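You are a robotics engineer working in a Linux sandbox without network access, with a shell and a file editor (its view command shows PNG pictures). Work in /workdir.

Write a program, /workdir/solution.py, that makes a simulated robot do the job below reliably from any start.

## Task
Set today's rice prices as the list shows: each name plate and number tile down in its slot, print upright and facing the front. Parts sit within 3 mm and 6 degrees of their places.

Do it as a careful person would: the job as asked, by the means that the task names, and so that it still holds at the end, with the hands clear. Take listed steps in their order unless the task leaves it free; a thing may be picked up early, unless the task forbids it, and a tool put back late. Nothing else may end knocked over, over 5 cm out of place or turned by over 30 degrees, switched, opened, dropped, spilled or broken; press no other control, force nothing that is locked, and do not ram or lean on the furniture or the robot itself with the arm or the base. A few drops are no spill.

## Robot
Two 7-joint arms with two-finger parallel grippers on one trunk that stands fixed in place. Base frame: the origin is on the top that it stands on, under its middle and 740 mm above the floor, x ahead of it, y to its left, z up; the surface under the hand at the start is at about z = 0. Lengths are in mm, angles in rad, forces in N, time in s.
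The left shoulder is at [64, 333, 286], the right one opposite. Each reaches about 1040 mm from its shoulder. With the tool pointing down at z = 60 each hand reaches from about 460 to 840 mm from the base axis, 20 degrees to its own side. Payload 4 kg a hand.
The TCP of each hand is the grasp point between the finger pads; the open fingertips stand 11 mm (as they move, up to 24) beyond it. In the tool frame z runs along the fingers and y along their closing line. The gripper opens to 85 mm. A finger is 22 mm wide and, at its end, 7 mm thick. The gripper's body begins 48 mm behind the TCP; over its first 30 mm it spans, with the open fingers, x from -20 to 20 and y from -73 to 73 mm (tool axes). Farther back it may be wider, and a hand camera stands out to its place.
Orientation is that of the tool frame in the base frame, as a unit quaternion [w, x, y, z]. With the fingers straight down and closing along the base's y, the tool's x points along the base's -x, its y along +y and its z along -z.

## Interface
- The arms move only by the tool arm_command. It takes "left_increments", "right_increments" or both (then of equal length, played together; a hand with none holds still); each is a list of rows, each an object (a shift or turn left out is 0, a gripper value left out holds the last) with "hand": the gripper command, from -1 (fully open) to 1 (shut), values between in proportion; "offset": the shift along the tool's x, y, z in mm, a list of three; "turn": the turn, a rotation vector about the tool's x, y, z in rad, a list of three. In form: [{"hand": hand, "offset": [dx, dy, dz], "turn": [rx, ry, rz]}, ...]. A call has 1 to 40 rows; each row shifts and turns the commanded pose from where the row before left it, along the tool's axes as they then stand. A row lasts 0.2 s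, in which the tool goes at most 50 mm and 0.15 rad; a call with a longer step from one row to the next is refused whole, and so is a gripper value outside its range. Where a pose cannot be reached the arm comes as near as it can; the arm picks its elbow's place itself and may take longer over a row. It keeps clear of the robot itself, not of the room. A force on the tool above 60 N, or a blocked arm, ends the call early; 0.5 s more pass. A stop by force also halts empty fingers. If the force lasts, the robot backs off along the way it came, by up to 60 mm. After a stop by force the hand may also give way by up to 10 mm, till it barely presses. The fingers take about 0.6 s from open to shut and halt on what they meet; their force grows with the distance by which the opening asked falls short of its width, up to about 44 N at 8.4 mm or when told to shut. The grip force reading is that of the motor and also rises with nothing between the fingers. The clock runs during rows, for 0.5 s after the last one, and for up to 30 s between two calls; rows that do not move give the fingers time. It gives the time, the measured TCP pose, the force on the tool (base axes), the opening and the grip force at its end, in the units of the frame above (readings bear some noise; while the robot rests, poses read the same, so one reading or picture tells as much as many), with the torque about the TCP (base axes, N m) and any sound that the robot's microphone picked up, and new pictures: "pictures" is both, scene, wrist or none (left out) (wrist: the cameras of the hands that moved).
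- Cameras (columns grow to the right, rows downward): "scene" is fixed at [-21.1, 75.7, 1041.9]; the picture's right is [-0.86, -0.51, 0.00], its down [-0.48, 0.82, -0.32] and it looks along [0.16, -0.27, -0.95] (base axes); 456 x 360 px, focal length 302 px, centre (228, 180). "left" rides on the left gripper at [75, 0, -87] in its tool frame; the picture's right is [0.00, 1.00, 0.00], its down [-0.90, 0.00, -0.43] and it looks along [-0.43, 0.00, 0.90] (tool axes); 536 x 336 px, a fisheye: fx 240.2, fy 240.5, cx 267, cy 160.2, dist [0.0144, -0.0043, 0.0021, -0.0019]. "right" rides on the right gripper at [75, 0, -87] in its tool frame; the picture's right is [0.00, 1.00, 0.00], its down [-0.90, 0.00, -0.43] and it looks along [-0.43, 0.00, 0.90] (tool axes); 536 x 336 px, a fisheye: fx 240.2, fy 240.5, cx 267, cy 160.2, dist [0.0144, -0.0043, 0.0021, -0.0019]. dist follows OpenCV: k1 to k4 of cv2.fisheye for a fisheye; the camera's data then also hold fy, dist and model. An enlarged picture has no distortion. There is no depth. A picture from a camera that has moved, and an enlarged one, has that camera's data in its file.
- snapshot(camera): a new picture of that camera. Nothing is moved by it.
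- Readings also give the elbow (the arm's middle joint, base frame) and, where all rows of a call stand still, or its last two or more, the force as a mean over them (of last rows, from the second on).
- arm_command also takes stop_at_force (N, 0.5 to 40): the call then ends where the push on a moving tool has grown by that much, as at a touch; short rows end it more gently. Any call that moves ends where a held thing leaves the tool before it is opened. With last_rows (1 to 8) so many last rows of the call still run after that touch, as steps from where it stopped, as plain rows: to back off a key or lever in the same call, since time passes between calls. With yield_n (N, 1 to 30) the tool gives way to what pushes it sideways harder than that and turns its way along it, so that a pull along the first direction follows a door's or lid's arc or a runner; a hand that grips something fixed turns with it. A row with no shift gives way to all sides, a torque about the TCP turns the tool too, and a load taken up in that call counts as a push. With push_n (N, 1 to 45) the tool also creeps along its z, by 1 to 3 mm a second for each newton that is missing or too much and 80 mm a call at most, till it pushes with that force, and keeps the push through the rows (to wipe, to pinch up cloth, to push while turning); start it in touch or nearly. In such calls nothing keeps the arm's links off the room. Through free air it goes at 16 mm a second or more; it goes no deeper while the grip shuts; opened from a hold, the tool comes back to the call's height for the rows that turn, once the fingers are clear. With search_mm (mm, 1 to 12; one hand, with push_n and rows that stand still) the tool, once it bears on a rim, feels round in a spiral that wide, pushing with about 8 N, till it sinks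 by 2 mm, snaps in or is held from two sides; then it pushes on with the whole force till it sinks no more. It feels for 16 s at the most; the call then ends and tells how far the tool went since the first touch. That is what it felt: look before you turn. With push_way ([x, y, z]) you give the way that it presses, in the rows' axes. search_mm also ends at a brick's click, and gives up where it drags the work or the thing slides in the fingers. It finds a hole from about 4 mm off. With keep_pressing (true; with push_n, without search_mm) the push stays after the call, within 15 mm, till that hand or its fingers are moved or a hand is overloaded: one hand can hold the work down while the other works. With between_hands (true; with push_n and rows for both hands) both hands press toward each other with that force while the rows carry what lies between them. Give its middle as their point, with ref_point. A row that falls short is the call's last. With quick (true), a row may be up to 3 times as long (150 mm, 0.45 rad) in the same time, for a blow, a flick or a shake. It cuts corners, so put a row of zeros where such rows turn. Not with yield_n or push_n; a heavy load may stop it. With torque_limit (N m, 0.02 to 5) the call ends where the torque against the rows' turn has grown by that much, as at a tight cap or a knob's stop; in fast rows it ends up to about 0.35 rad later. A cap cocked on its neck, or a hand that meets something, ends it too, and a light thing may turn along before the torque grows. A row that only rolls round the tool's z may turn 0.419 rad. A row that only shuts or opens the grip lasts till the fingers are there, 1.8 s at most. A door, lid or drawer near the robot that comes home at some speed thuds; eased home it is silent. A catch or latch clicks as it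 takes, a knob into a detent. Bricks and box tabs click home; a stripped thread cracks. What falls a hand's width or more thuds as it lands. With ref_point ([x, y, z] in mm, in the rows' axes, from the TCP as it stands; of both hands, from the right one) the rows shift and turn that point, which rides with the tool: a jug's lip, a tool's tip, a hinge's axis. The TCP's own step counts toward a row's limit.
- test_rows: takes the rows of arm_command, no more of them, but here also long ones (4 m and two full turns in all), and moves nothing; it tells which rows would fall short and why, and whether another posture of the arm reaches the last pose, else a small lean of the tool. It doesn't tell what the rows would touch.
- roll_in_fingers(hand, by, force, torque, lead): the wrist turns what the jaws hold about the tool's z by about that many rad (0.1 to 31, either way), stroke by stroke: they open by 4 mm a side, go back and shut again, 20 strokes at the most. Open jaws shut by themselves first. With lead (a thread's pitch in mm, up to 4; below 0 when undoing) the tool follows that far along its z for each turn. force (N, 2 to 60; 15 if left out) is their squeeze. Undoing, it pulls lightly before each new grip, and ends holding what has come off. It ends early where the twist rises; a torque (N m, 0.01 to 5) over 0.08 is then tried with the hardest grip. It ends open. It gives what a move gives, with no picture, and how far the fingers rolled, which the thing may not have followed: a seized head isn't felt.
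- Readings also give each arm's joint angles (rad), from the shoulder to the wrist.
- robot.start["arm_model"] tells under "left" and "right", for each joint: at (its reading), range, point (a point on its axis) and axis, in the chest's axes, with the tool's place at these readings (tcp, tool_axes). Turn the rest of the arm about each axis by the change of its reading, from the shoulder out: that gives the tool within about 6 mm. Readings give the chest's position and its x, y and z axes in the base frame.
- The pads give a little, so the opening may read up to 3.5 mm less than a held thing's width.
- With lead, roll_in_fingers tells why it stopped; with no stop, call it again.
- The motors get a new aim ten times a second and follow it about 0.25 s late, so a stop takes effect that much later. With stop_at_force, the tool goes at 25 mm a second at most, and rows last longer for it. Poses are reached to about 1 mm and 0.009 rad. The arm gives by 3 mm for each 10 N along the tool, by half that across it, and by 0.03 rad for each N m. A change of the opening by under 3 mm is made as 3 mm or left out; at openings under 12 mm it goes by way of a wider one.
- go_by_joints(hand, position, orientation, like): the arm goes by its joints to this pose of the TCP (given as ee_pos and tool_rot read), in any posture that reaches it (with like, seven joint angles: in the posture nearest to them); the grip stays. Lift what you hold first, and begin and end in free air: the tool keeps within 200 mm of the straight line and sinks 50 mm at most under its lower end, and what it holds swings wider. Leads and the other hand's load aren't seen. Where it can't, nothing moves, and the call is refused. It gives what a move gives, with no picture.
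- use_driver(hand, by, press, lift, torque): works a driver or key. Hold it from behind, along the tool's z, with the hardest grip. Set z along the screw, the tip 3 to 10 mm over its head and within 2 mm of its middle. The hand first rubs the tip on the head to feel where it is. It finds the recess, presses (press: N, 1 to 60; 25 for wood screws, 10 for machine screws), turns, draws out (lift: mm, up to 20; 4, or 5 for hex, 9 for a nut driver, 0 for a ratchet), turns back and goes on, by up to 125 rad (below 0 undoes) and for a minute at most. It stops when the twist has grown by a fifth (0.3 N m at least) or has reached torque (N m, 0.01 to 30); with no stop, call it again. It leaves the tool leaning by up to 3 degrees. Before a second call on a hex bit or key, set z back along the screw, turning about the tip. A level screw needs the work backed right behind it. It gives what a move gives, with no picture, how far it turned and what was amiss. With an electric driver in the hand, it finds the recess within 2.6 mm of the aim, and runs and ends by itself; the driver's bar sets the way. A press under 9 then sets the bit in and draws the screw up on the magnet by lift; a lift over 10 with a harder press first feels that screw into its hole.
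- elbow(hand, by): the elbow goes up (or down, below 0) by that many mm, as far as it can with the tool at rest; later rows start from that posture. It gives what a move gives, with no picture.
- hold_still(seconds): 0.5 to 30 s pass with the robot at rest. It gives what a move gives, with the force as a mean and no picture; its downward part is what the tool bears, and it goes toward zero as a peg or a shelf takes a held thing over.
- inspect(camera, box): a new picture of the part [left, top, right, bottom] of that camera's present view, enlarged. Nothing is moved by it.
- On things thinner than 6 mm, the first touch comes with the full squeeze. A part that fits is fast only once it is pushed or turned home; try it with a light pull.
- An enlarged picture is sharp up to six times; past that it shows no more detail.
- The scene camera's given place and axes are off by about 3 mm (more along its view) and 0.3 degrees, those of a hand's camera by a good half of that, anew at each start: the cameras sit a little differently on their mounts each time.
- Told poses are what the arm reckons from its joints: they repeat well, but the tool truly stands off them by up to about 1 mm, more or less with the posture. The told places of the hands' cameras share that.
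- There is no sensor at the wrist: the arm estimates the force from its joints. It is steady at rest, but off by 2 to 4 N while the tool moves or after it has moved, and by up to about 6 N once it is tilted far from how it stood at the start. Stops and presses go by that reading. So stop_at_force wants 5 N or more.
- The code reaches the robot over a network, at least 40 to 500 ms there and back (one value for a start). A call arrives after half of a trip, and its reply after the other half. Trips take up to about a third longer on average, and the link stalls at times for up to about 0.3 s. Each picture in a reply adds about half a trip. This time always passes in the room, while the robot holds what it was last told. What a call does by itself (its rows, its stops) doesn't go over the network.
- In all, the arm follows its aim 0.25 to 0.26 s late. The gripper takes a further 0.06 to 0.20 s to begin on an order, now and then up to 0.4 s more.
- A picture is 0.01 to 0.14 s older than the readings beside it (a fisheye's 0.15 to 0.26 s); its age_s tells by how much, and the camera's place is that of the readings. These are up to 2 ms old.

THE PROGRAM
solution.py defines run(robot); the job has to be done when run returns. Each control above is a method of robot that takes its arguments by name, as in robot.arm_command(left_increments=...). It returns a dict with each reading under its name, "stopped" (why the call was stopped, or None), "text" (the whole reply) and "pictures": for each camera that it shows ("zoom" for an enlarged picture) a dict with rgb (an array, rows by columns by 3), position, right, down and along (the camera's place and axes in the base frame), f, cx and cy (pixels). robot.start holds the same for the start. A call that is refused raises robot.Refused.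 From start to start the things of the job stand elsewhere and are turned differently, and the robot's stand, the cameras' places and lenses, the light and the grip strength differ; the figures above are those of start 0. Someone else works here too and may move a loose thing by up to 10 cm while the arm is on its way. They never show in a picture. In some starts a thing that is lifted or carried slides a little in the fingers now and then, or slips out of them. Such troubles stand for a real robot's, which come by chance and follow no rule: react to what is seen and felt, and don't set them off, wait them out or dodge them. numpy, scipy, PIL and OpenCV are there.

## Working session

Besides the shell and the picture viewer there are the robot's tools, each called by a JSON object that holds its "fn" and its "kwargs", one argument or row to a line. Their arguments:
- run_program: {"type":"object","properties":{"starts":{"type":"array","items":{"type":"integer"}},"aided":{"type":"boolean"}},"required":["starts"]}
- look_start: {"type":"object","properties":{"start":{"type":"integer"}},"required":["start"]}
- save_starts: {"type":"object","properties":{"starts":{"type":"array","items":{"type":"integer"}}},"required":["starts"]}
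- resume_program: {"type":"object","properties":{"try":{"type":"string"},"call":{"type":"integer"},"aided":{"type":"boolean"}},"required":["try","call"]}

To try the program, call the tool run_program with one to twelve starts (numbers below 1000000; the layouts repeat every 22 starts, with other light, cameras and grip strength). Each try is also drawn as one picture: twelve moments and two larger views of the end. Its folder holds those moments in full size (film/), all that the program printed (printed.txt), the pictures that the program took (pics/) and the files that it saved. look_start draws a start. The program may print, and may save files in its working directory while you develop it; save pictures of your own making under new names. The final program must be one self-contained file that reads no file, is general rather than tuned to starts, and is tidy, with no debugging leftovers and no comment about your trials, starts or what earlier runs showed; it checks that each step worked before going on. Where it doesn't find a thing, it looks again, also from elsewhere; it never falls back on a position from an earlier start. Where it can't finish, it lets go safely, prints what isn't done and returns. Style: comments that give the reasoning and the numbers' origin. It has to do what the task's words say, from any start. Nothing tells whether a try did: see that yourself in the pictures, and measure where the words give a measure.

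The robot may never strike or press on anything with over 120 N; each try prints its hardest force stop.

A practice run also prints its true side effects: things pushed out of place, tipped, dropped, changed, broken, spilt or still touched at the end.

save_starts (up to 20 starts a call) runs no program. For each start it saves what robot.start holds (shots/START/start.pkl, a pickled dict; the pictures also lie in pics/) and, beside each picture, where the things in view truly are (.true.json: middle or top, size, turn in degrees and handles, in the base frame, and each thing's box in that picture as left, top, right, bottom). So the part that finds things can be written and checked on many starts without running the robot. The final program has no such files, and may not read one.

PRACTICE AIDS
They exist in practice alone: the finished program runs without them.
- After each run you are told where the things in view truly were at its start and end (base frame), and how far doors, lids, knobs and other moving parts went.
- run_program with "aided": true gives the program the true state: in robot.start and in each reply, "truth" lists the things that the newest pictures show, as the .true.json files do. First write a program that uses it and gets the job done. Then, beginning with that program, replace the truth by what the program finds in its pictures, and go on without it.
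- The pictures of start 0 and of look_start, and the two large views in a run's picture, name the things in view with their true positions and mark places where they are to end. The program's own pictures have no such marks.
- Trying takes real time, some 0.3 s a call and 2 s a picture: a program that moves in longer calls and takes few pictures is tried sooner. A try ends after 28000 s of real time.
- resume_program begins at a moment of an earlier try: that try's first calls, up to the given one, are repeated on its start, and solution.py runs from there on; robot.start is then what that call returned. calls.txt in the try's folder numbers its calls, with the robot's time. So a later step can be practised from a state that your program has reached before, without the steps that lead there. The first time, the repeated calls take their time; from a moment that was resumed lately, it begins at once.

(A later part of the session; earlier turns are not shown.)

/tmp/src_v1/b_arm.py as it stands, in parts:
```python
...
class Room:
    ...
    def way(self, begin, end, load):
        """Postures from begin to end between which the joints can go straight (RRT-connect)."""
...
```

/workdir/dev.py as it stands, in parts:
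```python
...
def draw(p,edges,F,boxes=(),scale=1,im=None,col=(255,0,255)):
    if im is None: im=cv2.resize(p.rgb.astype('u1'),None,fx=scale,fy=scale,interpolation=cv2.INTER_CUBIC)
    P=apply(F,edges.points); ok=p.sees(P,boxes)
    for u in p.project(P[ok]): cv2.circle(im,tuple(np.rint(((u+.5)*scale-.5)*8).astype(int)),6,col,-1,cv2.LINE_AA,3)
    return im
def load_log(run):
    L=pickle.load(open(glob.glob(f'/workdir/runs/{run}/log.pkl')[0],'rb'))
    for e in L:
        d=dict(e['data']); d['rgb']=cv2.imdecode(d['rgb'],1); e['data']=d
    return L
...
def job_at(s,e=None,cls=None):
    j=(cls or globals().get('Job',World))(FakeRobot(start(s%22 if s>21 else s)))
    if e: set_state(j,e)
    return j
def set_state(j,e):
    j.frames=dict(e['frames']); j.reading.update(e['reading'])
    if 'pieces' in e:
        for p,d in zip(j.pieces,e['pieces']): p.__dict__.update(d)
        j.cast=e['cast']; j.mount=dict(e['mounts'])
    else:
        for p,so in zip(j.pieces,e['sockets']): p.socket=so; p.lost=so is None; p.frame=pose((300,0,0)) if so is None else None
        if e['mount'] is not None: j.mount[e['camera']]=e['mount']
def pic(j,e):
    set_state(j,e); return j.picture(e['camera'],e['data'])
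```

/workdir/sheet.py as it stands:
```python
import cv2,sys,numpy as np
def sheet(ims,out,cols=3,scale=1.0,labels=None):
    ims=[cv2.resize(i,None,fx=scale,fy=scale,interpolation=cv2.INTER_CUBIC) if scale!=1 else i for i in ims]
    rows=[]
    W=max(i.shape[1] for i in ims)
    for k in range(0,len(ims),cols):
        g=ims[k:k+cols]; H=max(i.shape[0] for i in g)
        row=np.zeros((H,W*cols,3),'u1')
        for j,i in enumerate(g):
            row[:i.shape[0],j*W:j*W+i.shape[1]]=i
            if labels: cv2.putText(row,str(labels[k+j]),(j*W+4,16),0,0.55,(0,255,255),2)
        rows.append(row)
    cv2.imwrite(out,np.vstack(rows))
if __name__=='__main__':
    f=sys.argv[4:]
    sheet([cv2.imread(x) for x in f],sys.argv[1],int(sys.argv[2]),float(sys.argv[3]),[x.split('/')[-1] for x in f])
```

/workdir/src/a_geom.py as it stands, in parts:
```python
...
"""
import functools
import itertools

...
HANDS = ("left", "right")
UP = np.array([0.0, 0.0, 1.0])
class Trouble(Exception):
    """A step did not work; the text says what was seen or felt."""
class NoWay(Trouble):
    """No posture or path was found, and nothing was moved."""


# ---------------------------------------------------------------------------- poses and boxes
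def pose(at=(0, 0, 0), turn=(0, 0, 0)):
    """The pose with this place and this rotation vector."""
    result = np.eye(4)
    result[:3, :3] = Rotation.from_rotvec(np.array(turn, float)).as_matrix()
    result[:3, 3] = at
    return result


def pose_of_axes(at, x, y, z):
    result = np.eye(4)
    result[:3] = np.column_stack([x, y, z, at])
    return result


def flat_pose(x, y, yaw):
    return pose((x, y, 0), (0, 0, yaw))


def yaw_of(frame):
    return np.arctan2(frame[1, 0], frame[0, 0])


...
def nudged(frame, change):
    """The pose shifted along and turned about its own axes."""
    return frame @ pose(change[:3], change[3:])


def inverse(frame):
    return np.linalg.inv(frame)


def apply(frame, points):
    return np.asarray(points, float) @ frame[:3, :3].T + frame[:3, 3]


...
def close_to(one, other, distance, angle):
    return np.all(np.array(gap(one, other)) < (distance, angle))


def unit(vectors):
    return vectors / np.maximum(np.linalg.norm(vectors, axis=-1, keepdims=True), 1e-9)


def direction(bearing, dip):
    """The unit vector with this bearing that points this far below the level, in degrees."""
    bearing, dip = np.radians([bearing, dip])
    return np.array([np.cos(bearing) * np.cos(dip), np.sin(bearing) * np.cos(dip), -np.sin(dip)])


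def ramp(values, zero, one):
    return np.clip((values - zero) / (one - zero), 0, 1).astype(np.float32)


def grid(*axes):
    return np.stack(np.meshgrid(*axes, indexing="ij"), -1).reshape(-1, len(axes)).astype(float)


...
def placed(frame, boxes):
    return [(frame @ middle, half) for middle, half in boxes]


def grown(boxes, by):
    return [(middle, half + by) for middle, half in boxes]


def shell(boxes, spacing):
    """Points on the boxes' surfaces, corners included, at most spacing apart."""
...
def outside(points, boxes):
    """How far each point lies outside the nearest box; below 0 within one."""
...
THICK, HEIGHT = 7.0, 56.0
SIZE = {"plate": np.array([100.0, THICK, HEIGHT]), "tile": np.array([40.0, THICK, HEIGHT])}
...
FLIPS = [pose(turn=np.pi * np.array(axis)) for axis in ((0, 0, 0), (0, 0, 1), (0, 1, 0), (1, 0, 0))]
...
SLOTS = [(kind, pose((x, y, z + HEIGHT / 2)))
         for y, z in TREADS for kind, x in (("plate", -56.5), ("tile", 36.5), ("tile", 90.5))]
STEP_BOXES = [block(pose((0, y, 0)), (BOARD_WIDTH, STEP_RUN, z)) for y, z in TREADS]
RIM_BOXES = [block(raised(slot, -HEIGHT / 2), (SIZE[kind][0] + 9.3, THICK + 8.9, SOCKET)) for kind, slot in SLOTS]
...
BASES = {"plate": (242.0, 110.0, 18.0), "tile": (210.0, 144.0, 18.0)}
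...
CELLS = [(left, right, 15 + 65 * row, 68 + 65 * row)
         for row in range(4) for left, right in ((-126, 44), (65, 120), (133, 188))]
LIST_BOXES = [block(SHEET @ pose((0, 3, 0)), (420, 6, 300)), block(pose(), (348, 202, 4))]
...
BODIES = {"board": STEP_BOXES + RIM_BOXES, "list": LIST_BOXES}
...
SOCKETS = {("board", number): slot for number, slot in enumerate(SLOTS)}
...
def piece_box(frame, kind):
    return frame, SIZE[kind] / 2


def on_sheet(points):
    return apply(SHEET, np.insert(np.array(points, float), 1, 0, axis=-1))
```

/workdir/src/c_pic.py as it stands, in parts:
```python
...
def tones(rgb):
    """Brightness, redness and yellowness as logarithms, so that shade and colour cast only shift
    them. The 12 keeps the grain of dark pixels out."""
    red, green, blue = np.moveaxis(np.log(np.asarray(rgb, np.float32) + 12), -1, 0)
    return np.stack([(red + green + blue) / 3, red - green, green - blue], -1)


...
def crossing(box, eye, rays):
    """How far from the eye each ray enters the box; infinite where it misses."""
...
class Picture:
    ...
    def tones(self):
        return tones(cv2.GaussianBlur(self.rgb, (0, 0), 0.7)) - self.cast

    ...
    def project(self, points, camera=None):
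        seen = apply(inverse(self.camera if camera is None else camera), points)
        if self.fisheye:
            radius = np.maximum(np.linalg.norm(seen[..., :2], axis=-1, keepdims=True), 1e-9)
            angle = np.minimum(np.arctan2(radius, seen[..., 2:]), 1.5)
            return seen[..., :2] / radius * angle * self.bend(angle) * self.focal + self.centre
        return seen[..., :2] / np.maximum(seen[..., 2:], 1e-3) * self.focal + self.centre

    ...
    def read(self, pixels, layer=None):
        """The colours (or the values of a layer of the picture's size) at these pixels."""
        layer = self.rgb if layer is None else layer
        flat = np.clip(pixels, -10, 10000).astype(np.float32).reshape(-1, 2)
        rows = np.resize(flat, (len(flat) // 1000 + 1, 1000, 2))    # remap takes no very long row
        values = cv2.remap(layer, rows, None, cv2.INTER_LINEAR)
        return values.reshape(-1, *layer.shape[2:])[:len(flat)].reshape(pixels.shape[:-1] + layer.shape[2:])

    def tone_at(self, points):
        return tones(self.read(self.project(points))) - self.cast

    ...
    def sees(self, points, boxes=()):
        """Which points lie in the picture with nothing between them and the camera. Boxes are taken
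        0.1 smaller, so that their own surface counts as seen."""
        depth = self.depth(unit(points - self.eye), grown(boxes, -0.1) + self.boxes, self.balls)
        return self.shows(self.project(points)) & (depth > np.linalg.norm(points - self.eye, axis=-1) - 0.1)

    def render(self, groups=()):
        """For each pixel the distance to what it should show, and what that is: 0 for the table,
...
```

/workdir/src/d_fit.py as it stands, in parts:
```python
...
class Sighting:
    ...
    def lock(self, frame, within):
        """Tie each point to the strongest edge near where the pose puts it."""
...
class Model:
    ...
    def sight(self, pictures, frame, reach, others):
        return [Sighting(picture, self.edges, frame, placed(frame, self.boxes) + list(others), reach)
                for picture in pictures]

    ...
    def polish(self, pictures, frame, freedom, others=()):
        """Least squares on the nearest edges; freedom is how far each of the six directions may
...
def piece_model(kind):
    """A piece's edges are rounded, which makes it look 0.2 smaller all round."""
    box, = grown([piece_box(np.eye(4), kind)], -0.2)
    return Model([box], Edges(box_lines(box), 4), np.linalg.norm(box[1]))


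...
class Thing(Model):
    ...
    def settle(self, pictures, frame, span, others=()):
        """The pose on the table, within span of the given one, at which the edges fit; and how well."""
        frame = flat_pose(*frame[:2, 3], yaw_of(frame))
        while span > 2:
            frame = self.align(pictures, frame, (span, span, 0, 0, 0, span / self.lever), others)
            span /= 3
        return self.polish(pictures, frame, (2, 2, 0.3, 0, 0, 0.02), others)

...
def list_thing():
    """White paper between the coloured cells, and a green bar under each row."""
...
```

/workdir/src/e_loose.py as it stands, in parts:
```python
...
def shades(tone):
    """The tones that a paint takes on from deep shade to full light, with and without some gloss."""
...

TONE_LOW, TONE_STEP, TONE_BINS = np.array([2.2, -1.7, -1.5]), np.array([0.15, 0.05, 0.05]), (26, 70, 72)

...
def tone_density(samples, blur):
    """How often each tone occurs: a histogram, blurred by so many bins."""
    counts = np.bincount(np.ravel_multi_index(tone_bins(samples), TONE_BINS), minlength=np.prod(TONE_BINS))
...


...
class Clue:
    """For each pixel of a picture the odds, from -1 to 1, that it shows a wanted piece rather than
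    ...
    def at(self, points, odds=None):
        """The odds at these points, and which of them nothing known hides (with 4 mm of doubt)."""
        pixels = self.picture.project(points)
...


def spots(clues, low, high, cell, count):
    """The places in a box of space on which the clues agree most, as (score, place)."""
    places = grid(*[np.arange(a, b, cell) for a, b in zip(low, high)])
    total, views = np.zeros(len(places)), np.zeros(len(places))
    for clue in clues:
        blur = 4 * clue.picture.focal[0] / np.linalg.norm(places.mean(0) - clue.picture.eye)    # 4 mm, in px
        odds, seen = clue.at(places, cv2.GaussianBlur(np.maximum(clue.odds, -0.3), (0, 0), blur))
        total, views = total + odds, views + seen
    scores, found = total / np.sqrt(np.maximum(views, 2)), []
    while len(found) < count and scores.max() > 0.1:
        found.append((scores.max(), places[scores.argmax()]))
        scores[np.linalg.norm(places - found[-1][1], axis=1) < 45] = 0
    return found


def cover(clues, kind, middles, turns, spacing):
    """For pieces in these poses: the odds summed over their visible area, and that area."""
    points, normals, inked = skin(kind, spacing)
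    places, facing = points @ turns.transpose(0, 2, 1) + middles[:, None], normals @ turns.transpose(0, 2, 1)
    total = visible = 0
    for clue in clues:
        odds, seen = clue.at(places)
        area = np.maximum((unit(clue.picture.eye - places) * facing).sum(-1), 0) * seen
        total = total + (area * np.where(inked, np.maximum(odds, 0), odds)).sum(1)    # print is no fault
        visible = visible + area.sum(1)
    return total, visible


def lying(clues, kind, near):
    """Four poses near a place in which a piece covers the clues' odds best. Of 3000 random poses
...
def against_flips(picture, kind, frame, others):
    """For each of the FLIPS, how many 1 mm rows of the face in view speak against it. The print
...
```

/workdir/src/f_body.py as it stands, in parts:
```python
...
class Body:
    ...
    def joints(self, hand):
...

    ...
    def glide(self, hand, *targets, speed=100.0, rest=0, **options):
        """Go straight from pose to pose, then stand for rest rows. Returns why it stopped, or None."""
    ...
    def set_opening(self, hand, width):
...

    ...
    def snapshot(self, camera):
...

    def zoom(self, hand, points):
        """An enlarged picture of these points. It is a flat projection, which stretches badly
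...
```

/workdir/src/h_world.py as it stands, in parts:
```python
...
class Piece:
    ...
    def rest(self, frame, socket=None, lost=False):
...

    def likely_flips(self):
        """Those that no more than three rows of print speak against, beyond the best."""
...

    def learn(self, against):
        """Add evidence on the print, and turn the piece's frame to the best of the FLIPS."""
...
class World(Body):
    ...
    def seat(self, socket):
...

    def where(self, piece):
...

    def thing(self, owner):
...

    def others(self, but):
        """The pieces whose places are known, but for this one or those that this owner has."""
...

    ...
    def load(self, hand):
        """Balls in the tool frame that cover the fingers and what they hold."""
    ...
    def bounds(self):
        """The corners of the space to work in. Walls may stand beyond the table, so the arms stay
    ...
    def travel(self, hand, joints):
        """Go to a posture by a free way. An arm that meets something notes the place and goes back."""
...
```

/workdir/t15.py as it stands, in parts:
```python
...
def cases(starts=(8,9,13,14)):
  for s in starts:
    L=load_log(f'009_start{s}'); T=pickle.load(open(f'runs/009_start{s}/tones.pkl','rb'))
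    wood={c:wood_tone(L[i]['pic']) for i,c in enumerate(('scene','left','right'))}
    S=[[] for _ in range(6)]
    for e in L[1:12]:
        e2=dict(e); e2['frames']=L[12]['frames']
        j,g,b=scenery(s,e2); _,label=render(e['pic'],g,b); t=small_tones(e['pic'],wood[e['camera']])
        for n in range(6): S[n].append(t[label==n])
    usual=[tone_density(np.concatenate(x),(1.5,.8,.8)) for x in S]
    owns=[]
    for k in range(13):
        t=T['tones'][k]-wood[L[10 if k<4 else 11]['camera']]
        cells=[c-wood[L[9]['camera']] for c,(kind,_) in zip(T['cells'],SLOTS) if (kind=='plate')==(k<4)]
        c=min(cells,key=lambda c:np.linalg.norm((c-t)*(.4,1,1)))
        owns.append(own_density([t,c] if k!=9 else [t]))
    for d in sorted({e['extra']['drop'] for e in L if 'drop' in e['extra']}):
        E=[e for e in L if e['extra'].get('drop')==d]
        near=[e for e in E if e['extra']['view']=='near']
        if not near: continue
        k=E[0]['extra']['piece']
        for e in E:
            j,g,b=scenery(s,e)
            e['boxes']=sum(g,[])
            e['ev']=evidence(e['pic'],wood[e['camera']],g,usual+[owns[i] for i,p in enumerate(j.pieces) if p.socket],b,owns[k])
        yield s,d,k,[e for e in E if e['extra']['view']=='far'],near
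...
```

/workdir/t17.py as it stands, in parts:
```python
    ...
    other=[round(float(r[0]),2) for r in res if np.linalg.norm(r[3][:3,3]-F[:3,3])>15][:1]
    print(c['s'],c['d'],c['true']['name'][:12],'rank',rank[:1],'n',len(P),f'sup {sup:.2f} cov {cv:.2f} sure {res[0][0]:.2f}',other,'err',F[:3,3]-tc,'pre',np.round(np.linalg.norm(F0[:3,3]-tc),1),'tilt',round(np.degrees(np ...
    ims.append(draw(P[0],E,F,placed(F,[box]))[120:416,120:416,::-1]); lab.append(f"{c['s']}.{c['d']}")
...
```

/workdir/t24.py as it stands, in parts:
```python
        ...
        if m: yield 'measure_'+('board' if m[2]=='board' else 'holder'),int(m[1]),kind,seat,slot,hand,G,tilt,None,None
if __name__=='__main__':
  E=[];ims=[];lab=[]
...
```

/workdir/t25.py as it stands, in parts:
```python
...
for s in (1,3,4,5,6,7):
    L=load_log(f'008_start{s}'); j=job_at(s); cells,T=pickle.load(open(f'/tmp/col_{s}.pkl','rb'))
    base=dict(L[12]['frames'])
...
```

```bash
cd /workdir && python3 - <<'EOF'
p='/workdir/src/e_loose.py'; s=open(p).read()
old=s[s.index("def spots("):s.index("def cover(")]
new='''def agreement(clues, places):
    """How strongly the clues agree that the piece is at each place."""
    total, views = np.zeros(len(places)), np.zeros(len(places))
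    for clue in clues:
        blur = 4 * clue.picture.focal[0] / np.linalg.norm(places.mean(0) - clue.picture.eye)    # 4 mm, in px
        odds, seen = clue.at(places, cv2.GaussianBlur(np.maximum(clue.odds, -0.3), (0, 0), blur))
        total, views = total + odds, views + seen
    return total / np.sqrt(np.maximum(views, 2))


def peaks(places, scores, count):
    """The best few places, about a piece's size apart."""
    found = []
    while len(found) < count and scores.max() > 0.1:
        found.append(places[scores.argmax()])
        scores = scores * (np.linalg.norm(places - found[-1], axis=1) > 45)
    return found


'''
s=s.replace(old,new)
old=s[s.index("TONE_LOW, TONE_STEP"):s.index("TONE_LOW, TONE_STEP")]
s=s.replace("TONE_LOW, TONE_STEP, TONE_BINS =",'''def tone_gap(one, other):
    """Brightness depends much on the light, so it counts little."""
    return np.linalg.norm((one - other) * (0.2, 1, 1), axis=-1)


def top_tone(picture, kind, frame):
    """The tone of a piece's top, which is blank and lit like the list; None if it is hidden."""
    half = SIZE[kind][0] / 2 - 3
    points = apply(frame, grid(np.linspace(-half, half, 16), (-1.5, 0, 1.5), [HEIGHT / 2]))
    points = points[picture.sees(points)]
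    return np.median(picture.tone_at(points), axis=0) if len(points) > 10 else None


TONE_LOW, TONE_STEP, TONE_BINS =''',1)
open(p,'w').write(s)
EOF
cat > src/j_survey.py <<'EOF'
# ---------------------------------------------------------------------------- surveying and searching
WAYS = [direction(0, 90)] + [direction(bearing, dip) for bearing in range(0, 360, 30) for dip in (75, 62, 50, 35)]
FROM_ABOVE = [(5 * (1 + way[2]), way) for way in WAYS if way[2] < -0.7]
# Where to look for each thing: about this x, within so many mm of it and degrees of facing the robot.
AREAS = {"list": (580, 180, 30), "board": (320, 220, 36), "tile": (320, 260, 54), "plate": (320, 260, 54)}
NAMES = {"list": "list", "board": "board", "tile": "tile holder", "plate": "plate holder"}


def first(count, items):
    return itertools.islice(items, count)


class Surveyor(World):
    """Finds the things, reads the list, and searches for lost pieces."""

    def __init__(self, robot):
        super().__init__(robot)
        self.chance = np.random.default_rng(0)
        self.lookouts, self.overview, self.album = {}, [], []    # postures and pictures from before the work
        self.cells, self.wanted, self.usual, self.first_scenery = [], [], [], None

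    def survey(self):
        for hand in HANDS:    # up and back is away from the list, which leans the other way
            tool = self.tool(hand)
            tool[0, 3], tool[2, 3] = min(tool[0, 3], 310), 410
            self.glide(hand, tool, speed=200, rest=2)
        self.lookouts = {hand: self.joints(hand) for hand in HANDS}
        self.overview = [self.snapshot(camera) for camera in ("scene",) + HANDS]
        self.frames, self.parked, self.album = {}, set(), list(self.overview)
        for owner, (x, depth, yaw_span) in AREAS.items():
            self.find(owner, self.album, flat_pose(x, 0, -np.pi / 2), (depth, 800), yaw_span)
        for hand in HANDS:
            self.calibrate(hand)
        self.read_list()
        for kind in BASES:
            self.read_holder(kind)
        self.match()
        self.learn_scenery()

    def from_above(self, places):
        """For each place (x, y) a picture from high above it, and the scene camera's of that moment."""
        for x, y in places:
            for hand in first(1, self.views(np.array([x, y, 0]), 500, FROM_ABOVE)):
                yield [self.snapshot(hand), self.snapshot("scene")]

    def find(self, owner, pictures, middle, extent, yaw_span):
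        """Find a thing within extent of the pose middle. While in doubt, add pictures from elsewhere.
        A true find is marked 0.4 to 0.8, and a chance likeness stays under 0.25."""
        more = self.from_above(middle[:2, 3] + grid((-0.3, 0.3), (0, -0.55, 0.55)) * extent)
        while True:
            frame, sure = self.thing(owner).find(pictures, middle, extent, yaw_span, self.boxes(but=owner))
            added = [] if sure > 0.36 else next(more, [])
            if not added:
                break
            pictures += added
        if sure < 0.26:
            raise Trouble(f"the {NAMES[owner]} is not to be seen")
        self.frames[owner] = frame

    def find_again(self, owner, hand):
        """A thing may have been moved by 100 and turned."""
        self.find(owner, [self.snapshot(hand), self.snapshot("scene")], self.frames[owner], (130, 130), 45)

    def close_up(self, hand, points):
        self.album.append(self.zoom(hand, points))
        return self.album[-1]

    def calibrate(self, hand):
        """A camera sits a few mm off its told place, more than the slots' lead-in. Views of the board
        with the hand turned three ways tell the camera's place from the board's."""
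        board, start = self.thing("board"), self.frames["board"]
        rims, sightings = shell(placed(start, RIM_BOXES), 50), []
        for roll in (0, 90, 180):
            for _ in first(2, self.views(rims.mean(0), 270, FROM_ABOVE, [hand], (roll - 22, roll, roll + 22))):
                picture = self.close_up(hand, rims)
                frame, _ = board.settle([picture], start, 12)
                frame, support = board.polish([picture], frame, (3, 3, 3, 0.01, 0.01, 0.01))
                if support > 0.45:
                    sightings += board.sight([picture], frame, 3.0, ())
                    sightings[-1].lock(frame, 0.6)
                    break
        if len(sightings) < 2:
            raise Trouble(f"the {hand} camera does not make out the board")
        # Expected sizes: the board stands level on the table; the mount's errors are as the manual says.
        scale = np.array([10, 10, 0.5, 0.0005, 0.0005, 0.05, 1.8, 1.8, 1.8, 0.003, 0.003, 0.003])

        def poses(change):
            return nudged(start, (change * scale)[:6]), nudged(np.eye(4), (change * scale)[6:])

        def misfit(change, firm):    # the edges of one view share that view's pose error, so they count less
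            frame, mount = poses(change)
            return np.concatenate([0.3 * seen.misfit(frame, seen.picture.told @ mount, firm)
                                   for seen in sightings] + [change])

        rough = least_squares(misfit, np.zeros(12), args=(True,)).x
        self.frames["board"], self.mount[hand] = poses(least_squares(misfit, rough, args=(False,)).x)

    def front_ways(self, owner, dips):
        """Ways to look at a thing: best squarely at its front, at the first dip."""
        facing = np.degrees(yaw_of(self.frames[owner])) + 90
        return [(abs(aside) / 25 + abs(dip - dips[0]) / 20, direction(facing + aside, dip))
                for aside in (0, -25, 25, -50, 50, -75, 75) for dip in dips]

    def read_list(self):
        """Each cell's tone, from the margins beside its print."""
        sheet = list_thing()
        margins = np.array([on_sheet(grid((left + 4, left + 7, right - 7, right - 4), np.linspace(low + 4, top - 4, 15)))
                            for left, right, low, top in CELLS])
        middle = apply(self.frames["list"], margins.mean((0, 1)))
        for hand in first(4, self.views(middle, 430, self.front_ways("list", (40, 30, 55)), rolls=(-90, 90))):
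            picture = self.close_up(hand, apply(self.frames["list"], on_sheet(grid((-150, 215), (-5, 280)))))
            frame, _ = sheet.settle([picture], self.frames["list"], 12)
            frame, support = sheet.polish([picture], frame, (3, 3, 3, 0.02, 0.01, 0.02))
            seen = [points[picture.sees(points)] for points in apply(frame, margins)]
            if support > 0.55 and min(map(len, seen)) >= 20:
                self.cells = [np.median(picture.tone_at(points), axis=0) for points in seen]
                return
            self.find_again("list", hand)
        raise Trouble("the list cannot be read")

    def read_holder(self, kind):
        holder, pieces = self.thing(kind), [piece for piece in self.pieces if piece.kind == kind]
        for _ in range(2):
            middle = apply(self.frames[kind], 38 * UP)
            for hand in first(2, self.views(middle, 290, self.front_ways(kind, (60, 72, 85)))):
                picture = self.close_up(hand, shell(placed(self.frames[kind], holder.boxes), 100))
                frame, support = holder.settle([picture], self.frames[kind], 12, self.boxes(but=kind))
                found = [top_tone(picture, kind, frame @ SOCKETS[piece.socket][1]) for piece in pieces]
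                if support > 0.5 and all(tone is not None for tone in found):
                    self.frames[kind] = frame
                    for piece, tone in zip(pieces, found):
                        piece.tone = tone
                    return
                self.find_again(kind, hand)
        raise Trouble(f"the pieces in the {NAMES[kind]} cannot be made out")

    def match(self):
        """Give each cell its own piece. A piece's tone lies within about 0.12 of its cell's."""
        gaps = np.array([[tone_gap(piece.tone, cell) + 100 * (piece.kind != kind) for piece in self.pieces]
                         for cell, (kind, _) in zip(self.cells, SLOTS)])
        slots, chosen = linear_sum_assignment(gaps ** 2)
        if gaps[slots, chosen].max() > 0.33:
            raise Trouble("the pieces' colours do not match the list")
        self.wanted = [self.pieces[number] for number in chosen]
        for piece in self.pieces:
            paints = [piece.tone] + [cell for cell, wanted in zip(self.cells, self.wanted) if wanted is piece]
            piece.density = tone_density(np.concatenate([shades(tone) for tone in paints]), (1, 2, 2.4))

    def scenery(self, but=None):
        """What pictures should show but for this piece, as groups of boxes and their tone densities."""
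        groups = [placed(self.frames[owner], boxes) for owner, boxes in (
            ("board", STEP_BOXES), ("board", grown(RIM_BOXES, 1)), ("list", grown(LIST_BOXES, 3)),
            ("plate", BODIES["plate"]), ("tile", BODIES["tile"]))]
        pieces = self.others(but)
        return (groups + [[piece_box(self.where(piece), piece.kind)] for piece in pieces],
                self.usual + [piece.density for piece in pieces])

    def learn_scenery(self):
        """The tones of the table with its clutter, and of the five groups that are not pieces."""
        groups, _ = self.scenery()
        labels = np.concatenate([picture.render(groups)[1].ravel() for picture in self.album])
        seen = np.concatenate([picture.tones().reshape(-1, 3) for picture in self.album])
        self.usual = [tone_density(seen[labels == label], (1.5, 0.8, 0.8)) for label in range(6)]
        self.first_scenery = self.scenery()

    # ------------------------------------------------------------------------ loose pieces
    def clues(self, piece, pictures, scenery=None):
        return [Clue(picture, *(scenery or self.scenery(piece)), piece.density) for picture in pictures]

    def leads(self, piece):
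        """Places at which a lost piece may be: where the overview has changed to its colour, where it
        was last, and what shows from above all round that. It may fly and bounce some 300 far."""
        last = piece.frame[:3, 3]
        places = grid(np.arange(-450, 450, 7) + last[0], np.arange(-450, 450, 7) + last[1], np.arange(4, 140, 7))
        places = places[(places[:, 0] > 0) & (places[:, 0] < self.bounds()[1, 0])]
        weights = 1 / (1 + (np.linalg.norm(places - last, axis=1) / 500) ** 2)
        before = np.maximum(agreement(self.clues(piece, self.overview, self.first_scenery), places), 0)

        def changes(pictures):
            return peaks(places, (agreement(self.clues(piece, pictures), places) - before) * weights, 2)

        for hand in sorted(HANDS, key=lambda hand: hand in self.parked):
            with contextlib.suppress(NoWay):
                self.travel(hand, self.lookouts[hand])
        pictures = [self.snapshot(camera) for camera in ("scene",) + HANDS]
        yield from changes(pictures)
        yield last * (1, 1, 0.4)
        for added in self.from_above(last[:2] + [(0, 0), (60, -200), (60, 200), (-130, 0), (150, 0)]):
            pictures += added
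            yield from changes(pictures)
            yield from changes(added)

    def search(self, piece):
        for hand in HANDS:
            self.set_opening(hand, WIDE)
        tried = []
        for place in self.leads(piece):
            if all(np.linalg.norm((place - old)[:2]) > 45 for old in tried):
                tried.append(place)
                if self.locate(piece, place):
                    return
        raise Hopeless("it is lost and not to be seen")

    def fit(self, piece, clues, frame, freedom):
        """The pose near frame at which the piece's edges fit, and a mark from 0 to 1 for how well
        its edges and its colour are seen there."""
        model, pictures = piece_model(piece.kind), [clue.picture for clue in clues]
        for _ in range(2):
            frame, support = model.polish(pictures, frame, freedom, self.boxes(but=piece))
        total, visible = cover(clues, piece.kind, frame[None, :3, 3], frame[None, :3, :3], 4)
        face = SIZE[piece.kind][0] * HEIGHT
        return frame, support * np.sqrt(max(total[0], 0) / max(visible[0], 0.15 * face * len(clues)))

    def best_pose(self, piece, pictures, place):
        """The pose near place that fits these pictures best, and its mark. A piece that would reach
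        into the table or another thing is marked down."""
        clues, boxes = self.clues(piece, pictures), self.boxes(but=piece)
        places = place * (1, 1, 0) + grid(np.arange(-90, 91, 4), np.arange(-90, 91, 4), np.arange(3, 150, 4))
        results = [(pose(place), 0)]
        for spot in peaks(places, agreement(clues, places), 3):
            for guess in lying(clues, piece.kind, spot):
                frame, sure = self.fit(piece, clues, guess, (3, 3, 3, 0.1, 0.1, 0.1))
                points = shell([piece_box(frame, piece.kind)], 10)
                rims = any(close_to(frame @ flip, self.seat(socket), 12, 0.2) for socket in SOCKETS for flip in FLIPS)
                sunk = 0 if rims else -min(points[:, 2].min(), outside(points, boxes).min())
                results.append((frame, sure * (1 - 0.5 * ramp(sunk, 2.5, 7))))
        return max(results, key=lambda result: result[1])

    def locate(self, piece, place):
        """Look closely at a place from three sides; tells whether the piece is there."""
        boxes = [box for box in self.boxes(but=piece) if outside(place + 12 * UP, [box]) > 0]
        ways = [(2 * self.chance.random() + 8 * abs(way[2] + 0.88)
                 + 4 * any(crossing(box, place + 12 * UP, -way) < np.inf for box in boxes), way) for way in WAYS]
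        around = place + grid((-90, 90), (-90, 90), (-10, 30))
        pictures = [self.zoom(hand, around) for hand in first(3, self.views(place, 260, ways, apart=40))]
        frame, sure = self.best_pose(piece, pictures, place)
        if sure < FOUND or len(pictures) < 2:
            return False
        corners = shell([piece_box(frame, piece.kind)], 100)
        if corners[:, 2].max() < THICK + 3 and abs(frame[2, 1]) > 0.995:    # flat on the table, then exactly so
            x, y = unit(frame[:3, 0] * (1, 1, 0)), np.sign(frame[2, 1]) * UP
            frame = pose_of_axes((*frame[:2, 3], THICK / 2), x, y, np.cross(x, y))
        piece.rest(frame)
        self.read_print(piece, pictures)
        for socket, (kind, _) in SOCKETS.items():
            if kind == piece.kind and len(piece.likely_flips()) == 1 and close_to(piece.frame, self.seat(socket), 2.5, 0.1):
                piece.rest(None, socket)
                break
        return True

    def read_print(self, piece, pictures):
        """Which way round a loose piece is: from these pictures, or else from a look at each face."""
        piece.against = np.zeros(4)
        for picture in pictures:
            piece.learn(against_flips(picture, piece.kind, piece.frame, self.boxes(but=piece)))
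        for normal in (piece.frame[:3, 1], -piece.frame[:3, 1]):
            if len(piece.likely_flips()) > 1 and abs(normal[2]) < 0.95:
                ways = [(4 * (1 + way @ normal), way) for way in WAYS if way @ normal < -0.4]
                for hand in first(1, self.views(piece.frame[:3, 3], 230, ways)):
                    picture = self.zoom(hand, shell([piece_box(piece.frame, piece.kind)], 100))
                    piece.learn(against_flips(picture, piece.kind, piece.frame, self.boxes(but=piece)))


FOUND = 0.3
EOF
python3 - <<'EOF'
p='/workdir/src/a_geom.py'; s=open(p).read()
s=s.replace("import functools\n","import contextlib\nimport functools\n")
s=s.replace('''    """No posture or path was found, and nothing was moved."""
''','''    """No posture or path was found, and nothing was moved."""


class Hopeless(Trouble):
    """All has been tried that trying again would try."""
''')
open(p,'w').write(s)
EOF
cat > t26.py <<'EOF'
# loose pieces offline with the real classes
from dev import *
def surveyed(s,L):
    j=job_at(s,cls=Surveyor); cells,T=pickle.load(open(f'/tmp/col_{s}.pkl','rb'))
    mounts={e['camera']:e['mount'] for e in L if e['mount'] is not None}
    j.album=[pic(j,e) for e in L[:12]]; j.overview=j.album[:3]; set_state(j,L[12]); j.mount.update(mounts)
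    j.cells=list(cells)
    for q,t in zip(j.pieces,T): q.tone=t[0]
    j.match(); j.learn_scenery(); return j
def cases(starts):
  for s in starts:
    L=load_log(f'009_start{s}'); j=surveyed(s,L)
    for d in sorted({e['extra']['drop'] for e in L if 'drop' in e['extra']}):
        E=[e for e in L if e['extra'].get('drop')==d]; near=[e for e in E if e['extra']['view']=='near']
        if near: yield s,d,j,j.pieces[E[0]['extra']['piece']],[e for e in E if e['extra']['view']=='far'],near
if __name__=='__main__':
  ims=[];lab=[];out=[]
  for s,d,j,piece,far,near in cases(map(int,sys.argv[1:])):
    t=time.time(); true=near[0]['extra']['true']; tc=np.array(true['centre'])
    P=[pic(j,e) for e in near]
    F,sure=j.best_pose(piece,P,tc+(12,-9,0))
    # false alarms: the same pictures, asking for the pieces still in their holders far away
    rng=np.random.default_rng(d); fa=[]
    for q in rng.permutation([q for q in j.pieces if q.socket and np.linalg.norm(j.where(q)[:3,3]-tc)>170])[:2]:
        so=q.socket; q.rest(pose(tc),lost=True); piece.rest(F); fa.append((j.pieces.index(q),round(float(j.best_pose(q,P,tc+(12,-9,0))[1]),2))); q.rest(None,so)
    piece.rest(F); piece.against=np.zeros(4)
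    for p in P: piece.learn(against_flips(p,piece.kind,piece.frame,j.boxes(but=piece)))
    F=piece.frame
    print(s,d,true['name'][:12],'n',len(P),f'sure {sure:.2f}','false',fa,'err',F[:3,3]-tc,'tilt',round(np.degrees(np.arccos(abs(F[2,2])))),true['tilt'],'against',piece.against,f'{time.time()-t:.1f}s',flush=True)
    M=piece_model(piece.kind); p=min(P,key=lambda p:unit(apply(inverse(F),p.eye))[1]); im=draw(p,M.edges,F,placed(F,M.boxes))
    a,b=p.project(apply(F,[[0,-3.5,0],[0,-3.5,40]])).astype(int); cv2.arrowedLine(im,tuple(a),tuple(b),(0,255,255) if apply(inverse(F),p.eye)[1]<0 else (255,0,0),2)
    im=np.pad(im,((120,120),(120,120),(0,0))); ims.append(im[a[1]:a[1]+240,a[0]:a[0]+240,::-1]); lab.append(f"{s}.{d}")
    out.append((s,d,j.pieces.index(piece),F,piece.against.copy(),near[-1]['frames'],near[-1]['sockets'],tc))
  sheet(ims,f'view/a{sys.argv[1]}.png',6,1,lab); pickle.dump(out,open(f'/tmp/loose_{sys.argv[1]}.pkl','wb'))
EOF
export OMP_NUM_THREADS=1 OPENBLAS_NUM_THREADS=1; (timeout 570 python3 t26.py 8 9 > /tmp/a.txt 2>&1 &) ; timeout 570 python3 t26.py 13 14 > /tmp/b.txt 2>&1; while pgrep -f t26.py >/dev/null; do sleep 2; done; cat /tmp/a.txt /tmp/b.txt
```

```text
8 0 number seven n 3 sure 0.65 false [(2, 0.0), (0, 0.0)] err [-0.01 -0.13  0.49] tilt 89 90 against [ 0. 28. 21. 28.] 7.9s
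8 1 brown rice p n 3 sure 0.57 false [(11, 0.04), (7, 0.0)] err [ 0.   -0.54 -0.02] tilt 88 90 against [ 0. 54.  0. 54.] 7.9s
8 2 white rice p n 3 sure 0.86 false [(4, 0.0), (1, 0.4)] err [ 0.85  0.36 -0.68] tilt 81 81 against [ 0. 54. 42. 54.] 10.7s
8 3 number four  n 3 sure 0.67 false [(10, 0.0), (1, 0.8)] err [ 0.24 -0.53 -0.03] tilt 90 90 against [ 0. 54.  0. 54.] 7.9s
8 4 red rice pla n 3 sure 0.48 false [(6, 0.21), (7, 0.26)] err [ 0.46 -0.13 -0.19] tilt 0 0 against [ 0. 36. 14. 36.] 9.6s
8 5 number six t n 3 sure 0.48 false [(4, 0.08), (8, 0.0)] err [ 0.49 -0.39  0.24] tilt 89 90 against [ 0. 18. 14. 18.] 6.4s
8 6 sticky rice  n 3 sure 0.15 false [(7, 0.1), (8, 0.0)] err [15.02  0.94 -2.09] tilt 85 0 against [30. 34. 30. 38.] 8.2s
8 7 number six t n 2 sure 0.59 false [] err [-0.21 -1.12 -0.77] tilt 89 90 against [ 0. 36. 28. 36.] 2.1s
9 0 number seven n 2 sure 0.57 false [(2, 0.0), (6, 0.24)] err [-0.01  0.16  0.2 ] tilt 72 109 against [ 0. 36. 28. 36.] 4.7s
9 1 number five  n 3 sure 0.61 false [(9, 0.0), (0, 0.02)] err [ 1.04  0.37 -0.14] tilt 89 90 against [ 0. 54.  0. 47.] 8.1s
9 2 white rice p n 3 sure 0.72 false [(3, 0.05), (1, 0.15)] err [ 0.48  0.5  -0.23] tilt 19 20 against [ 0. 18. 14. 18.] 13.6s
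9 3 number four  n 3 sure 0.57 false [(3, 0.06), (12, 0.09)] err [ 0.16  0.18 -1.16] tilt 89 90 against [ 0. 54.  0. 47.] 10.3s
9 4 number six t n 3 sure 0.54 false [(2, 0.0), (3, 0.05)] err [0.14 0.67 0.59] tilt 0 0 against [ 0. 18. 14. 18.] 7.8s
9 5 number eight n 3 sure 0.60 false [(2, 0.0), (7, 0.0)] err [ 0.31 -0.08  0.94] tilt 90 90 against [ 0. 54. 42. 54.] 3.8s
9 6 number six t n 3 sure 0.27 false [(1, 0.1), (2, 0.0)] err [ 0.84 -0.55 -0.34] tilt 89 90 against [ 0. 36. 14. 36.] 7.4s
9 7 sticky rice  n 3 sure 0.71 false [(4, 0.0), (2, 0.0)] err [-0.07  0.21 -0.6 ] tilt 90 90 against [ 0. 54. 42. 54.] 6.1s
9 8 red rice pla n 3 sure 0.44 false [(9, 0.03), (4, 0.0)] err [-0.38  0.19 -0.02] tilt 28 28 against [ 0. 18. 14. 18.] 6.8s
9 9 brown rice p n 3 sure 0.59 false [(9, 0.0), (4, 0.0)] err [ 0.3   0.08 -0.37] tilt 18 20 against [ 0. 18. 14. 18.] 7.1s
13 0 number seven n 3 sure 0.72 false [(6, 0.04), (8, 0.0)] err [-0.22 -0.51 -0.43] tilt 89 90 against [ 0. 54.  0. 54.] 6.1s
13 1 number four  n 3 sure 0.54 false [(9, 0.05), (0, 0.11)] err [-0.37 -0.37 -0.2 ] tilt 89 90 against [ 0. 36.  0. 36.] 9.1s
13 2 number two t n 3 sure 0.74 false [(2, 0.0), (0, 0.1)] err [ 0.01 -0.34 -0.22] tilt 67 113 against [ 0. 54.  0. 54.] 7.8s
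13 3 sticky rice  n 3 sure 0.67 false [(11, 0.0), (12, 0.05)] err [ 0.53 -0.4  -1.35] tilt 89 90 against [ 0. 54.  0. 54.] 6.7s
13 4 number six t n 3 sure 0.41 false [(2, 0.0), (3, 0.0)] err [-0.29  0.29 -0.19] tilt 0 0 against [ 0. 36. 14. 29.] 4.3s
13 5 red rice pla n 3 sure 0.71 false [(3, 0.05), (9, 0.0)] err [-0.13  0.1  -0.03] tilt 2 0 against [ 0. 18. 14. 18.] 9.2s
14 0 red rice pla n 3 sure 0.62 false [(8, 0.0), (9, 0.0)] err [ 0.07  0.46 -0.23] tilt 1 0 against [ 0. 25.  7. 25.] 5.6s
14 1 white rice p n 3 sure 0.62 false [(9, 0.0), (12, 0.19)] err [-0.08 -0.05 -0.12] tilt 0 0 against [ 0. 36. 14. 36.] 8.2s
14 2 number four  n 3 sure 0.57 false [(5, 0.0), (10, 0.17)] err [-0.54 -0.23 -0.41] tilt 20 20 against [ 0. 18. 14. 18.] 6.0s
14 3 number six t n 3 sure 0.56 false [(9, 0.0), (1, 0.64)] err [-0.44  0.13  0.47] tilt 1 0 against [ 0. 36. 14. 36.] 8.2s
14 4 number two t n 3 sure 0.69 false [(3, 0.09), (1, 0.06)] err [121.64  42.09  98.13] tilt 89 0 against [0. 0. 0. 0.] 11.8s
14 5 number six t n 3 sure 0.74 false [(3, 0.0), (8, 0.0)] err [-0.06 -0.19 -0.51] tilt 89 90 against [ 0. 18.  0. 18.] 6.8s
14 6 number eight n 3 sure 0.66 false [(5, 0.0), (10, 0.0)] err [-0.03  0.05 -0.14] tilt 0 0 against [ 0. 18. 14. 18.] 4.7s
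14 7 number seven n 3 sure 0.38 false [(1, 0.0), (3, 0.07)] err [ 0.38  0.26 -0.3 ] tilt 0 0 against [0. 0. 0. 0.] 11.0s
```

```bash
cd /workdir && python3 -c "
import cv2,numpy as np
a=cv2.imread('view/a8.png');b=cv2.imread('view/a13.png'); cv2.imwrite('view/a.png',np.vstack([a,b]))"
```

```text
(no output)
```

View /workdir/view/a.png

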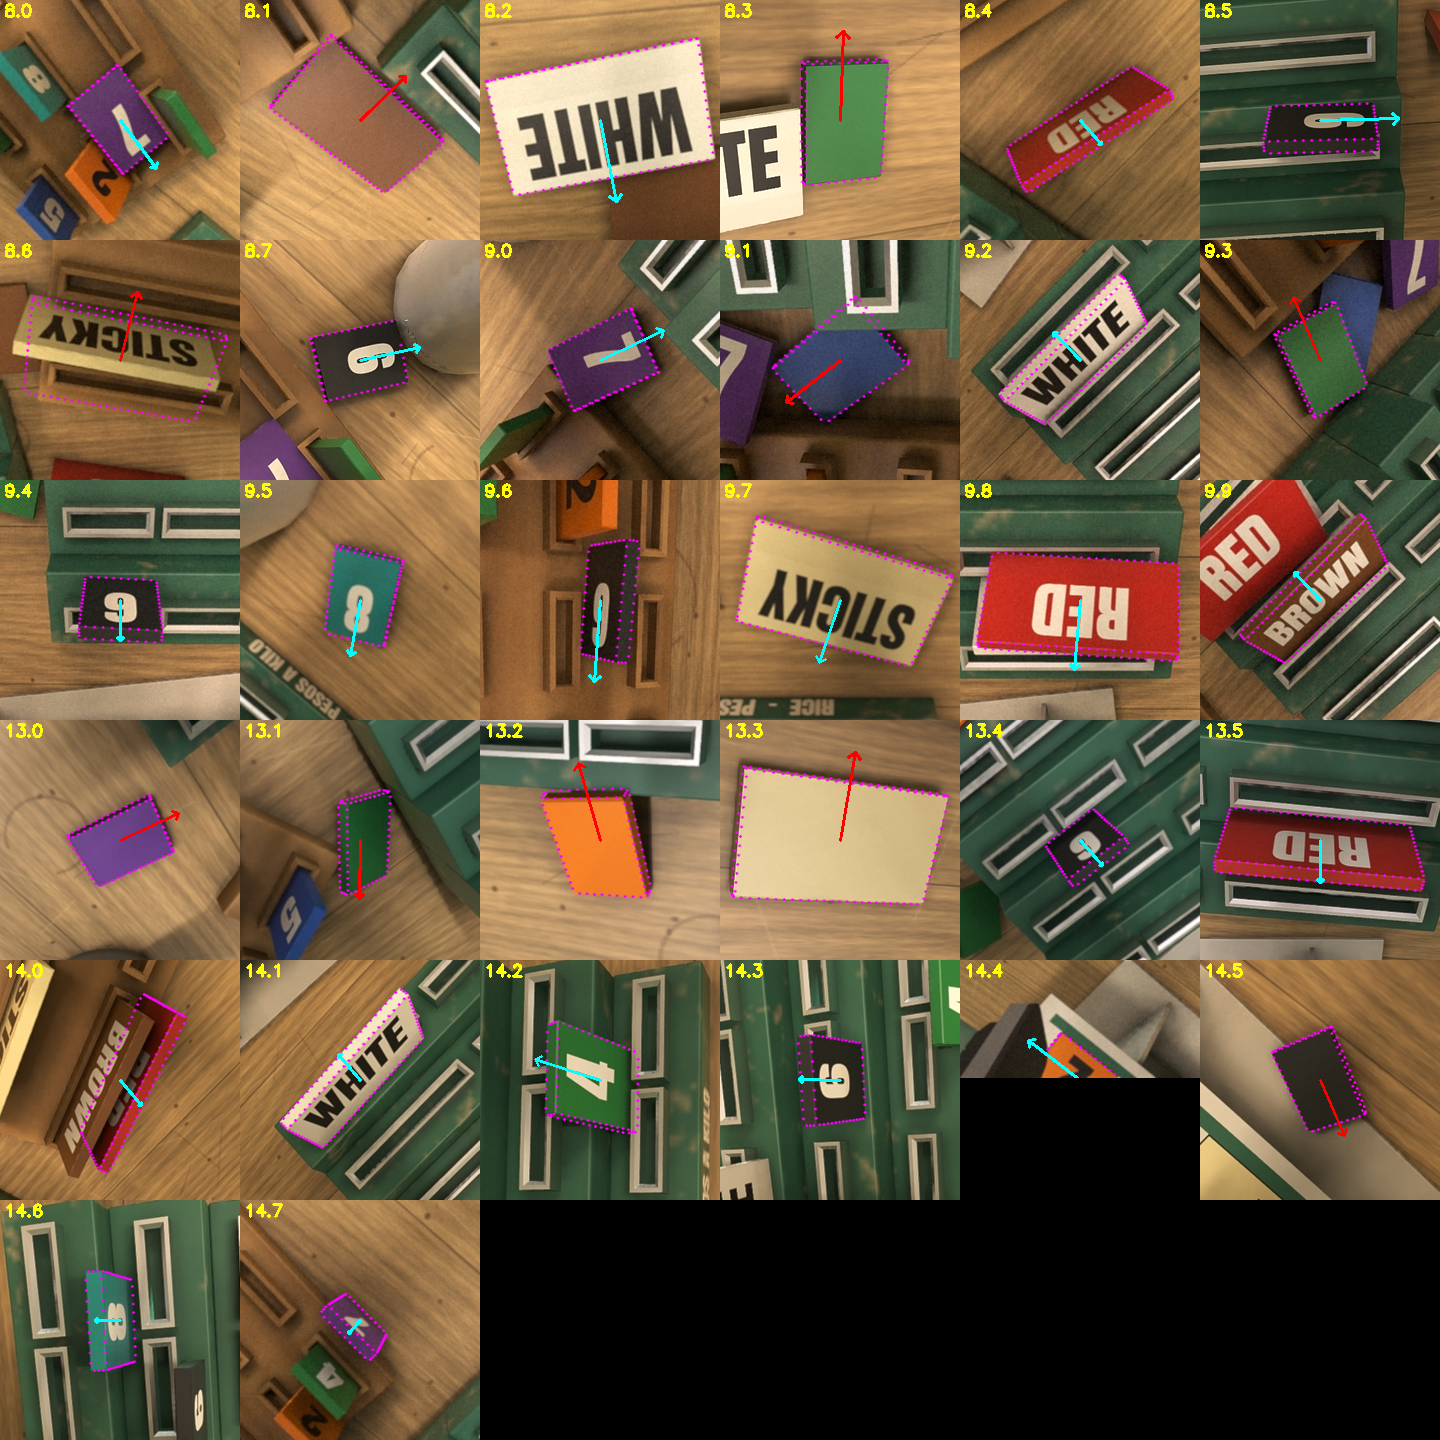

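```bash
cd /workdir && cat > t27.py <<'EOF'
from t26 import *
def vis(odds): return np.dstack([np.maximum(-odds,0)*120,np.maximum(odds,0)*255,np.maximum(odds,0)*255]).astype('u1')
ims=[];lab=[]
for s,d,j,piece,far,near in cases((8,9,14)):
    if (s,d) in ((8,6),(14,4),(9,6)):
        P=[pic(j,e) for e in near]; print(near[0]['extra']['true'])
        for c in j.clues(piece,P): ims+= [c.picture.rgb.astype('u1')[...,::-1],vis(c.odds)]; lab+=[f'{s}.{d}','']
sheet(ims,'view/a.png',6,0.55,lab)
EOF
python3 t27.py
```

```text
{'name': 'sticky rice plate', 'centre': [163.0, 78.0, 48.0], 'size': [100.0, 7.0, 56.0], 'yaw': -102.0, 'tilt': 0, 'foot_top_z': [20.0, 76.0]}
{'name': 'number six tile', 'centre': [248.0, -484.0, 40.0], 'size': [40.0, 7.0, 56.0], 'yaw': -7.0, 'tilt': 90, 'foot_top_z': [20.0, 60.0]}
{'name': 'number two tile', 'centre': [373.0, -371.0, 48.0], 'size': [40.0, 7.0, 56.0], 'yaw': -93.0, 'tilt': 0, 'foot_top_z': [20.0, 76.0]}
```

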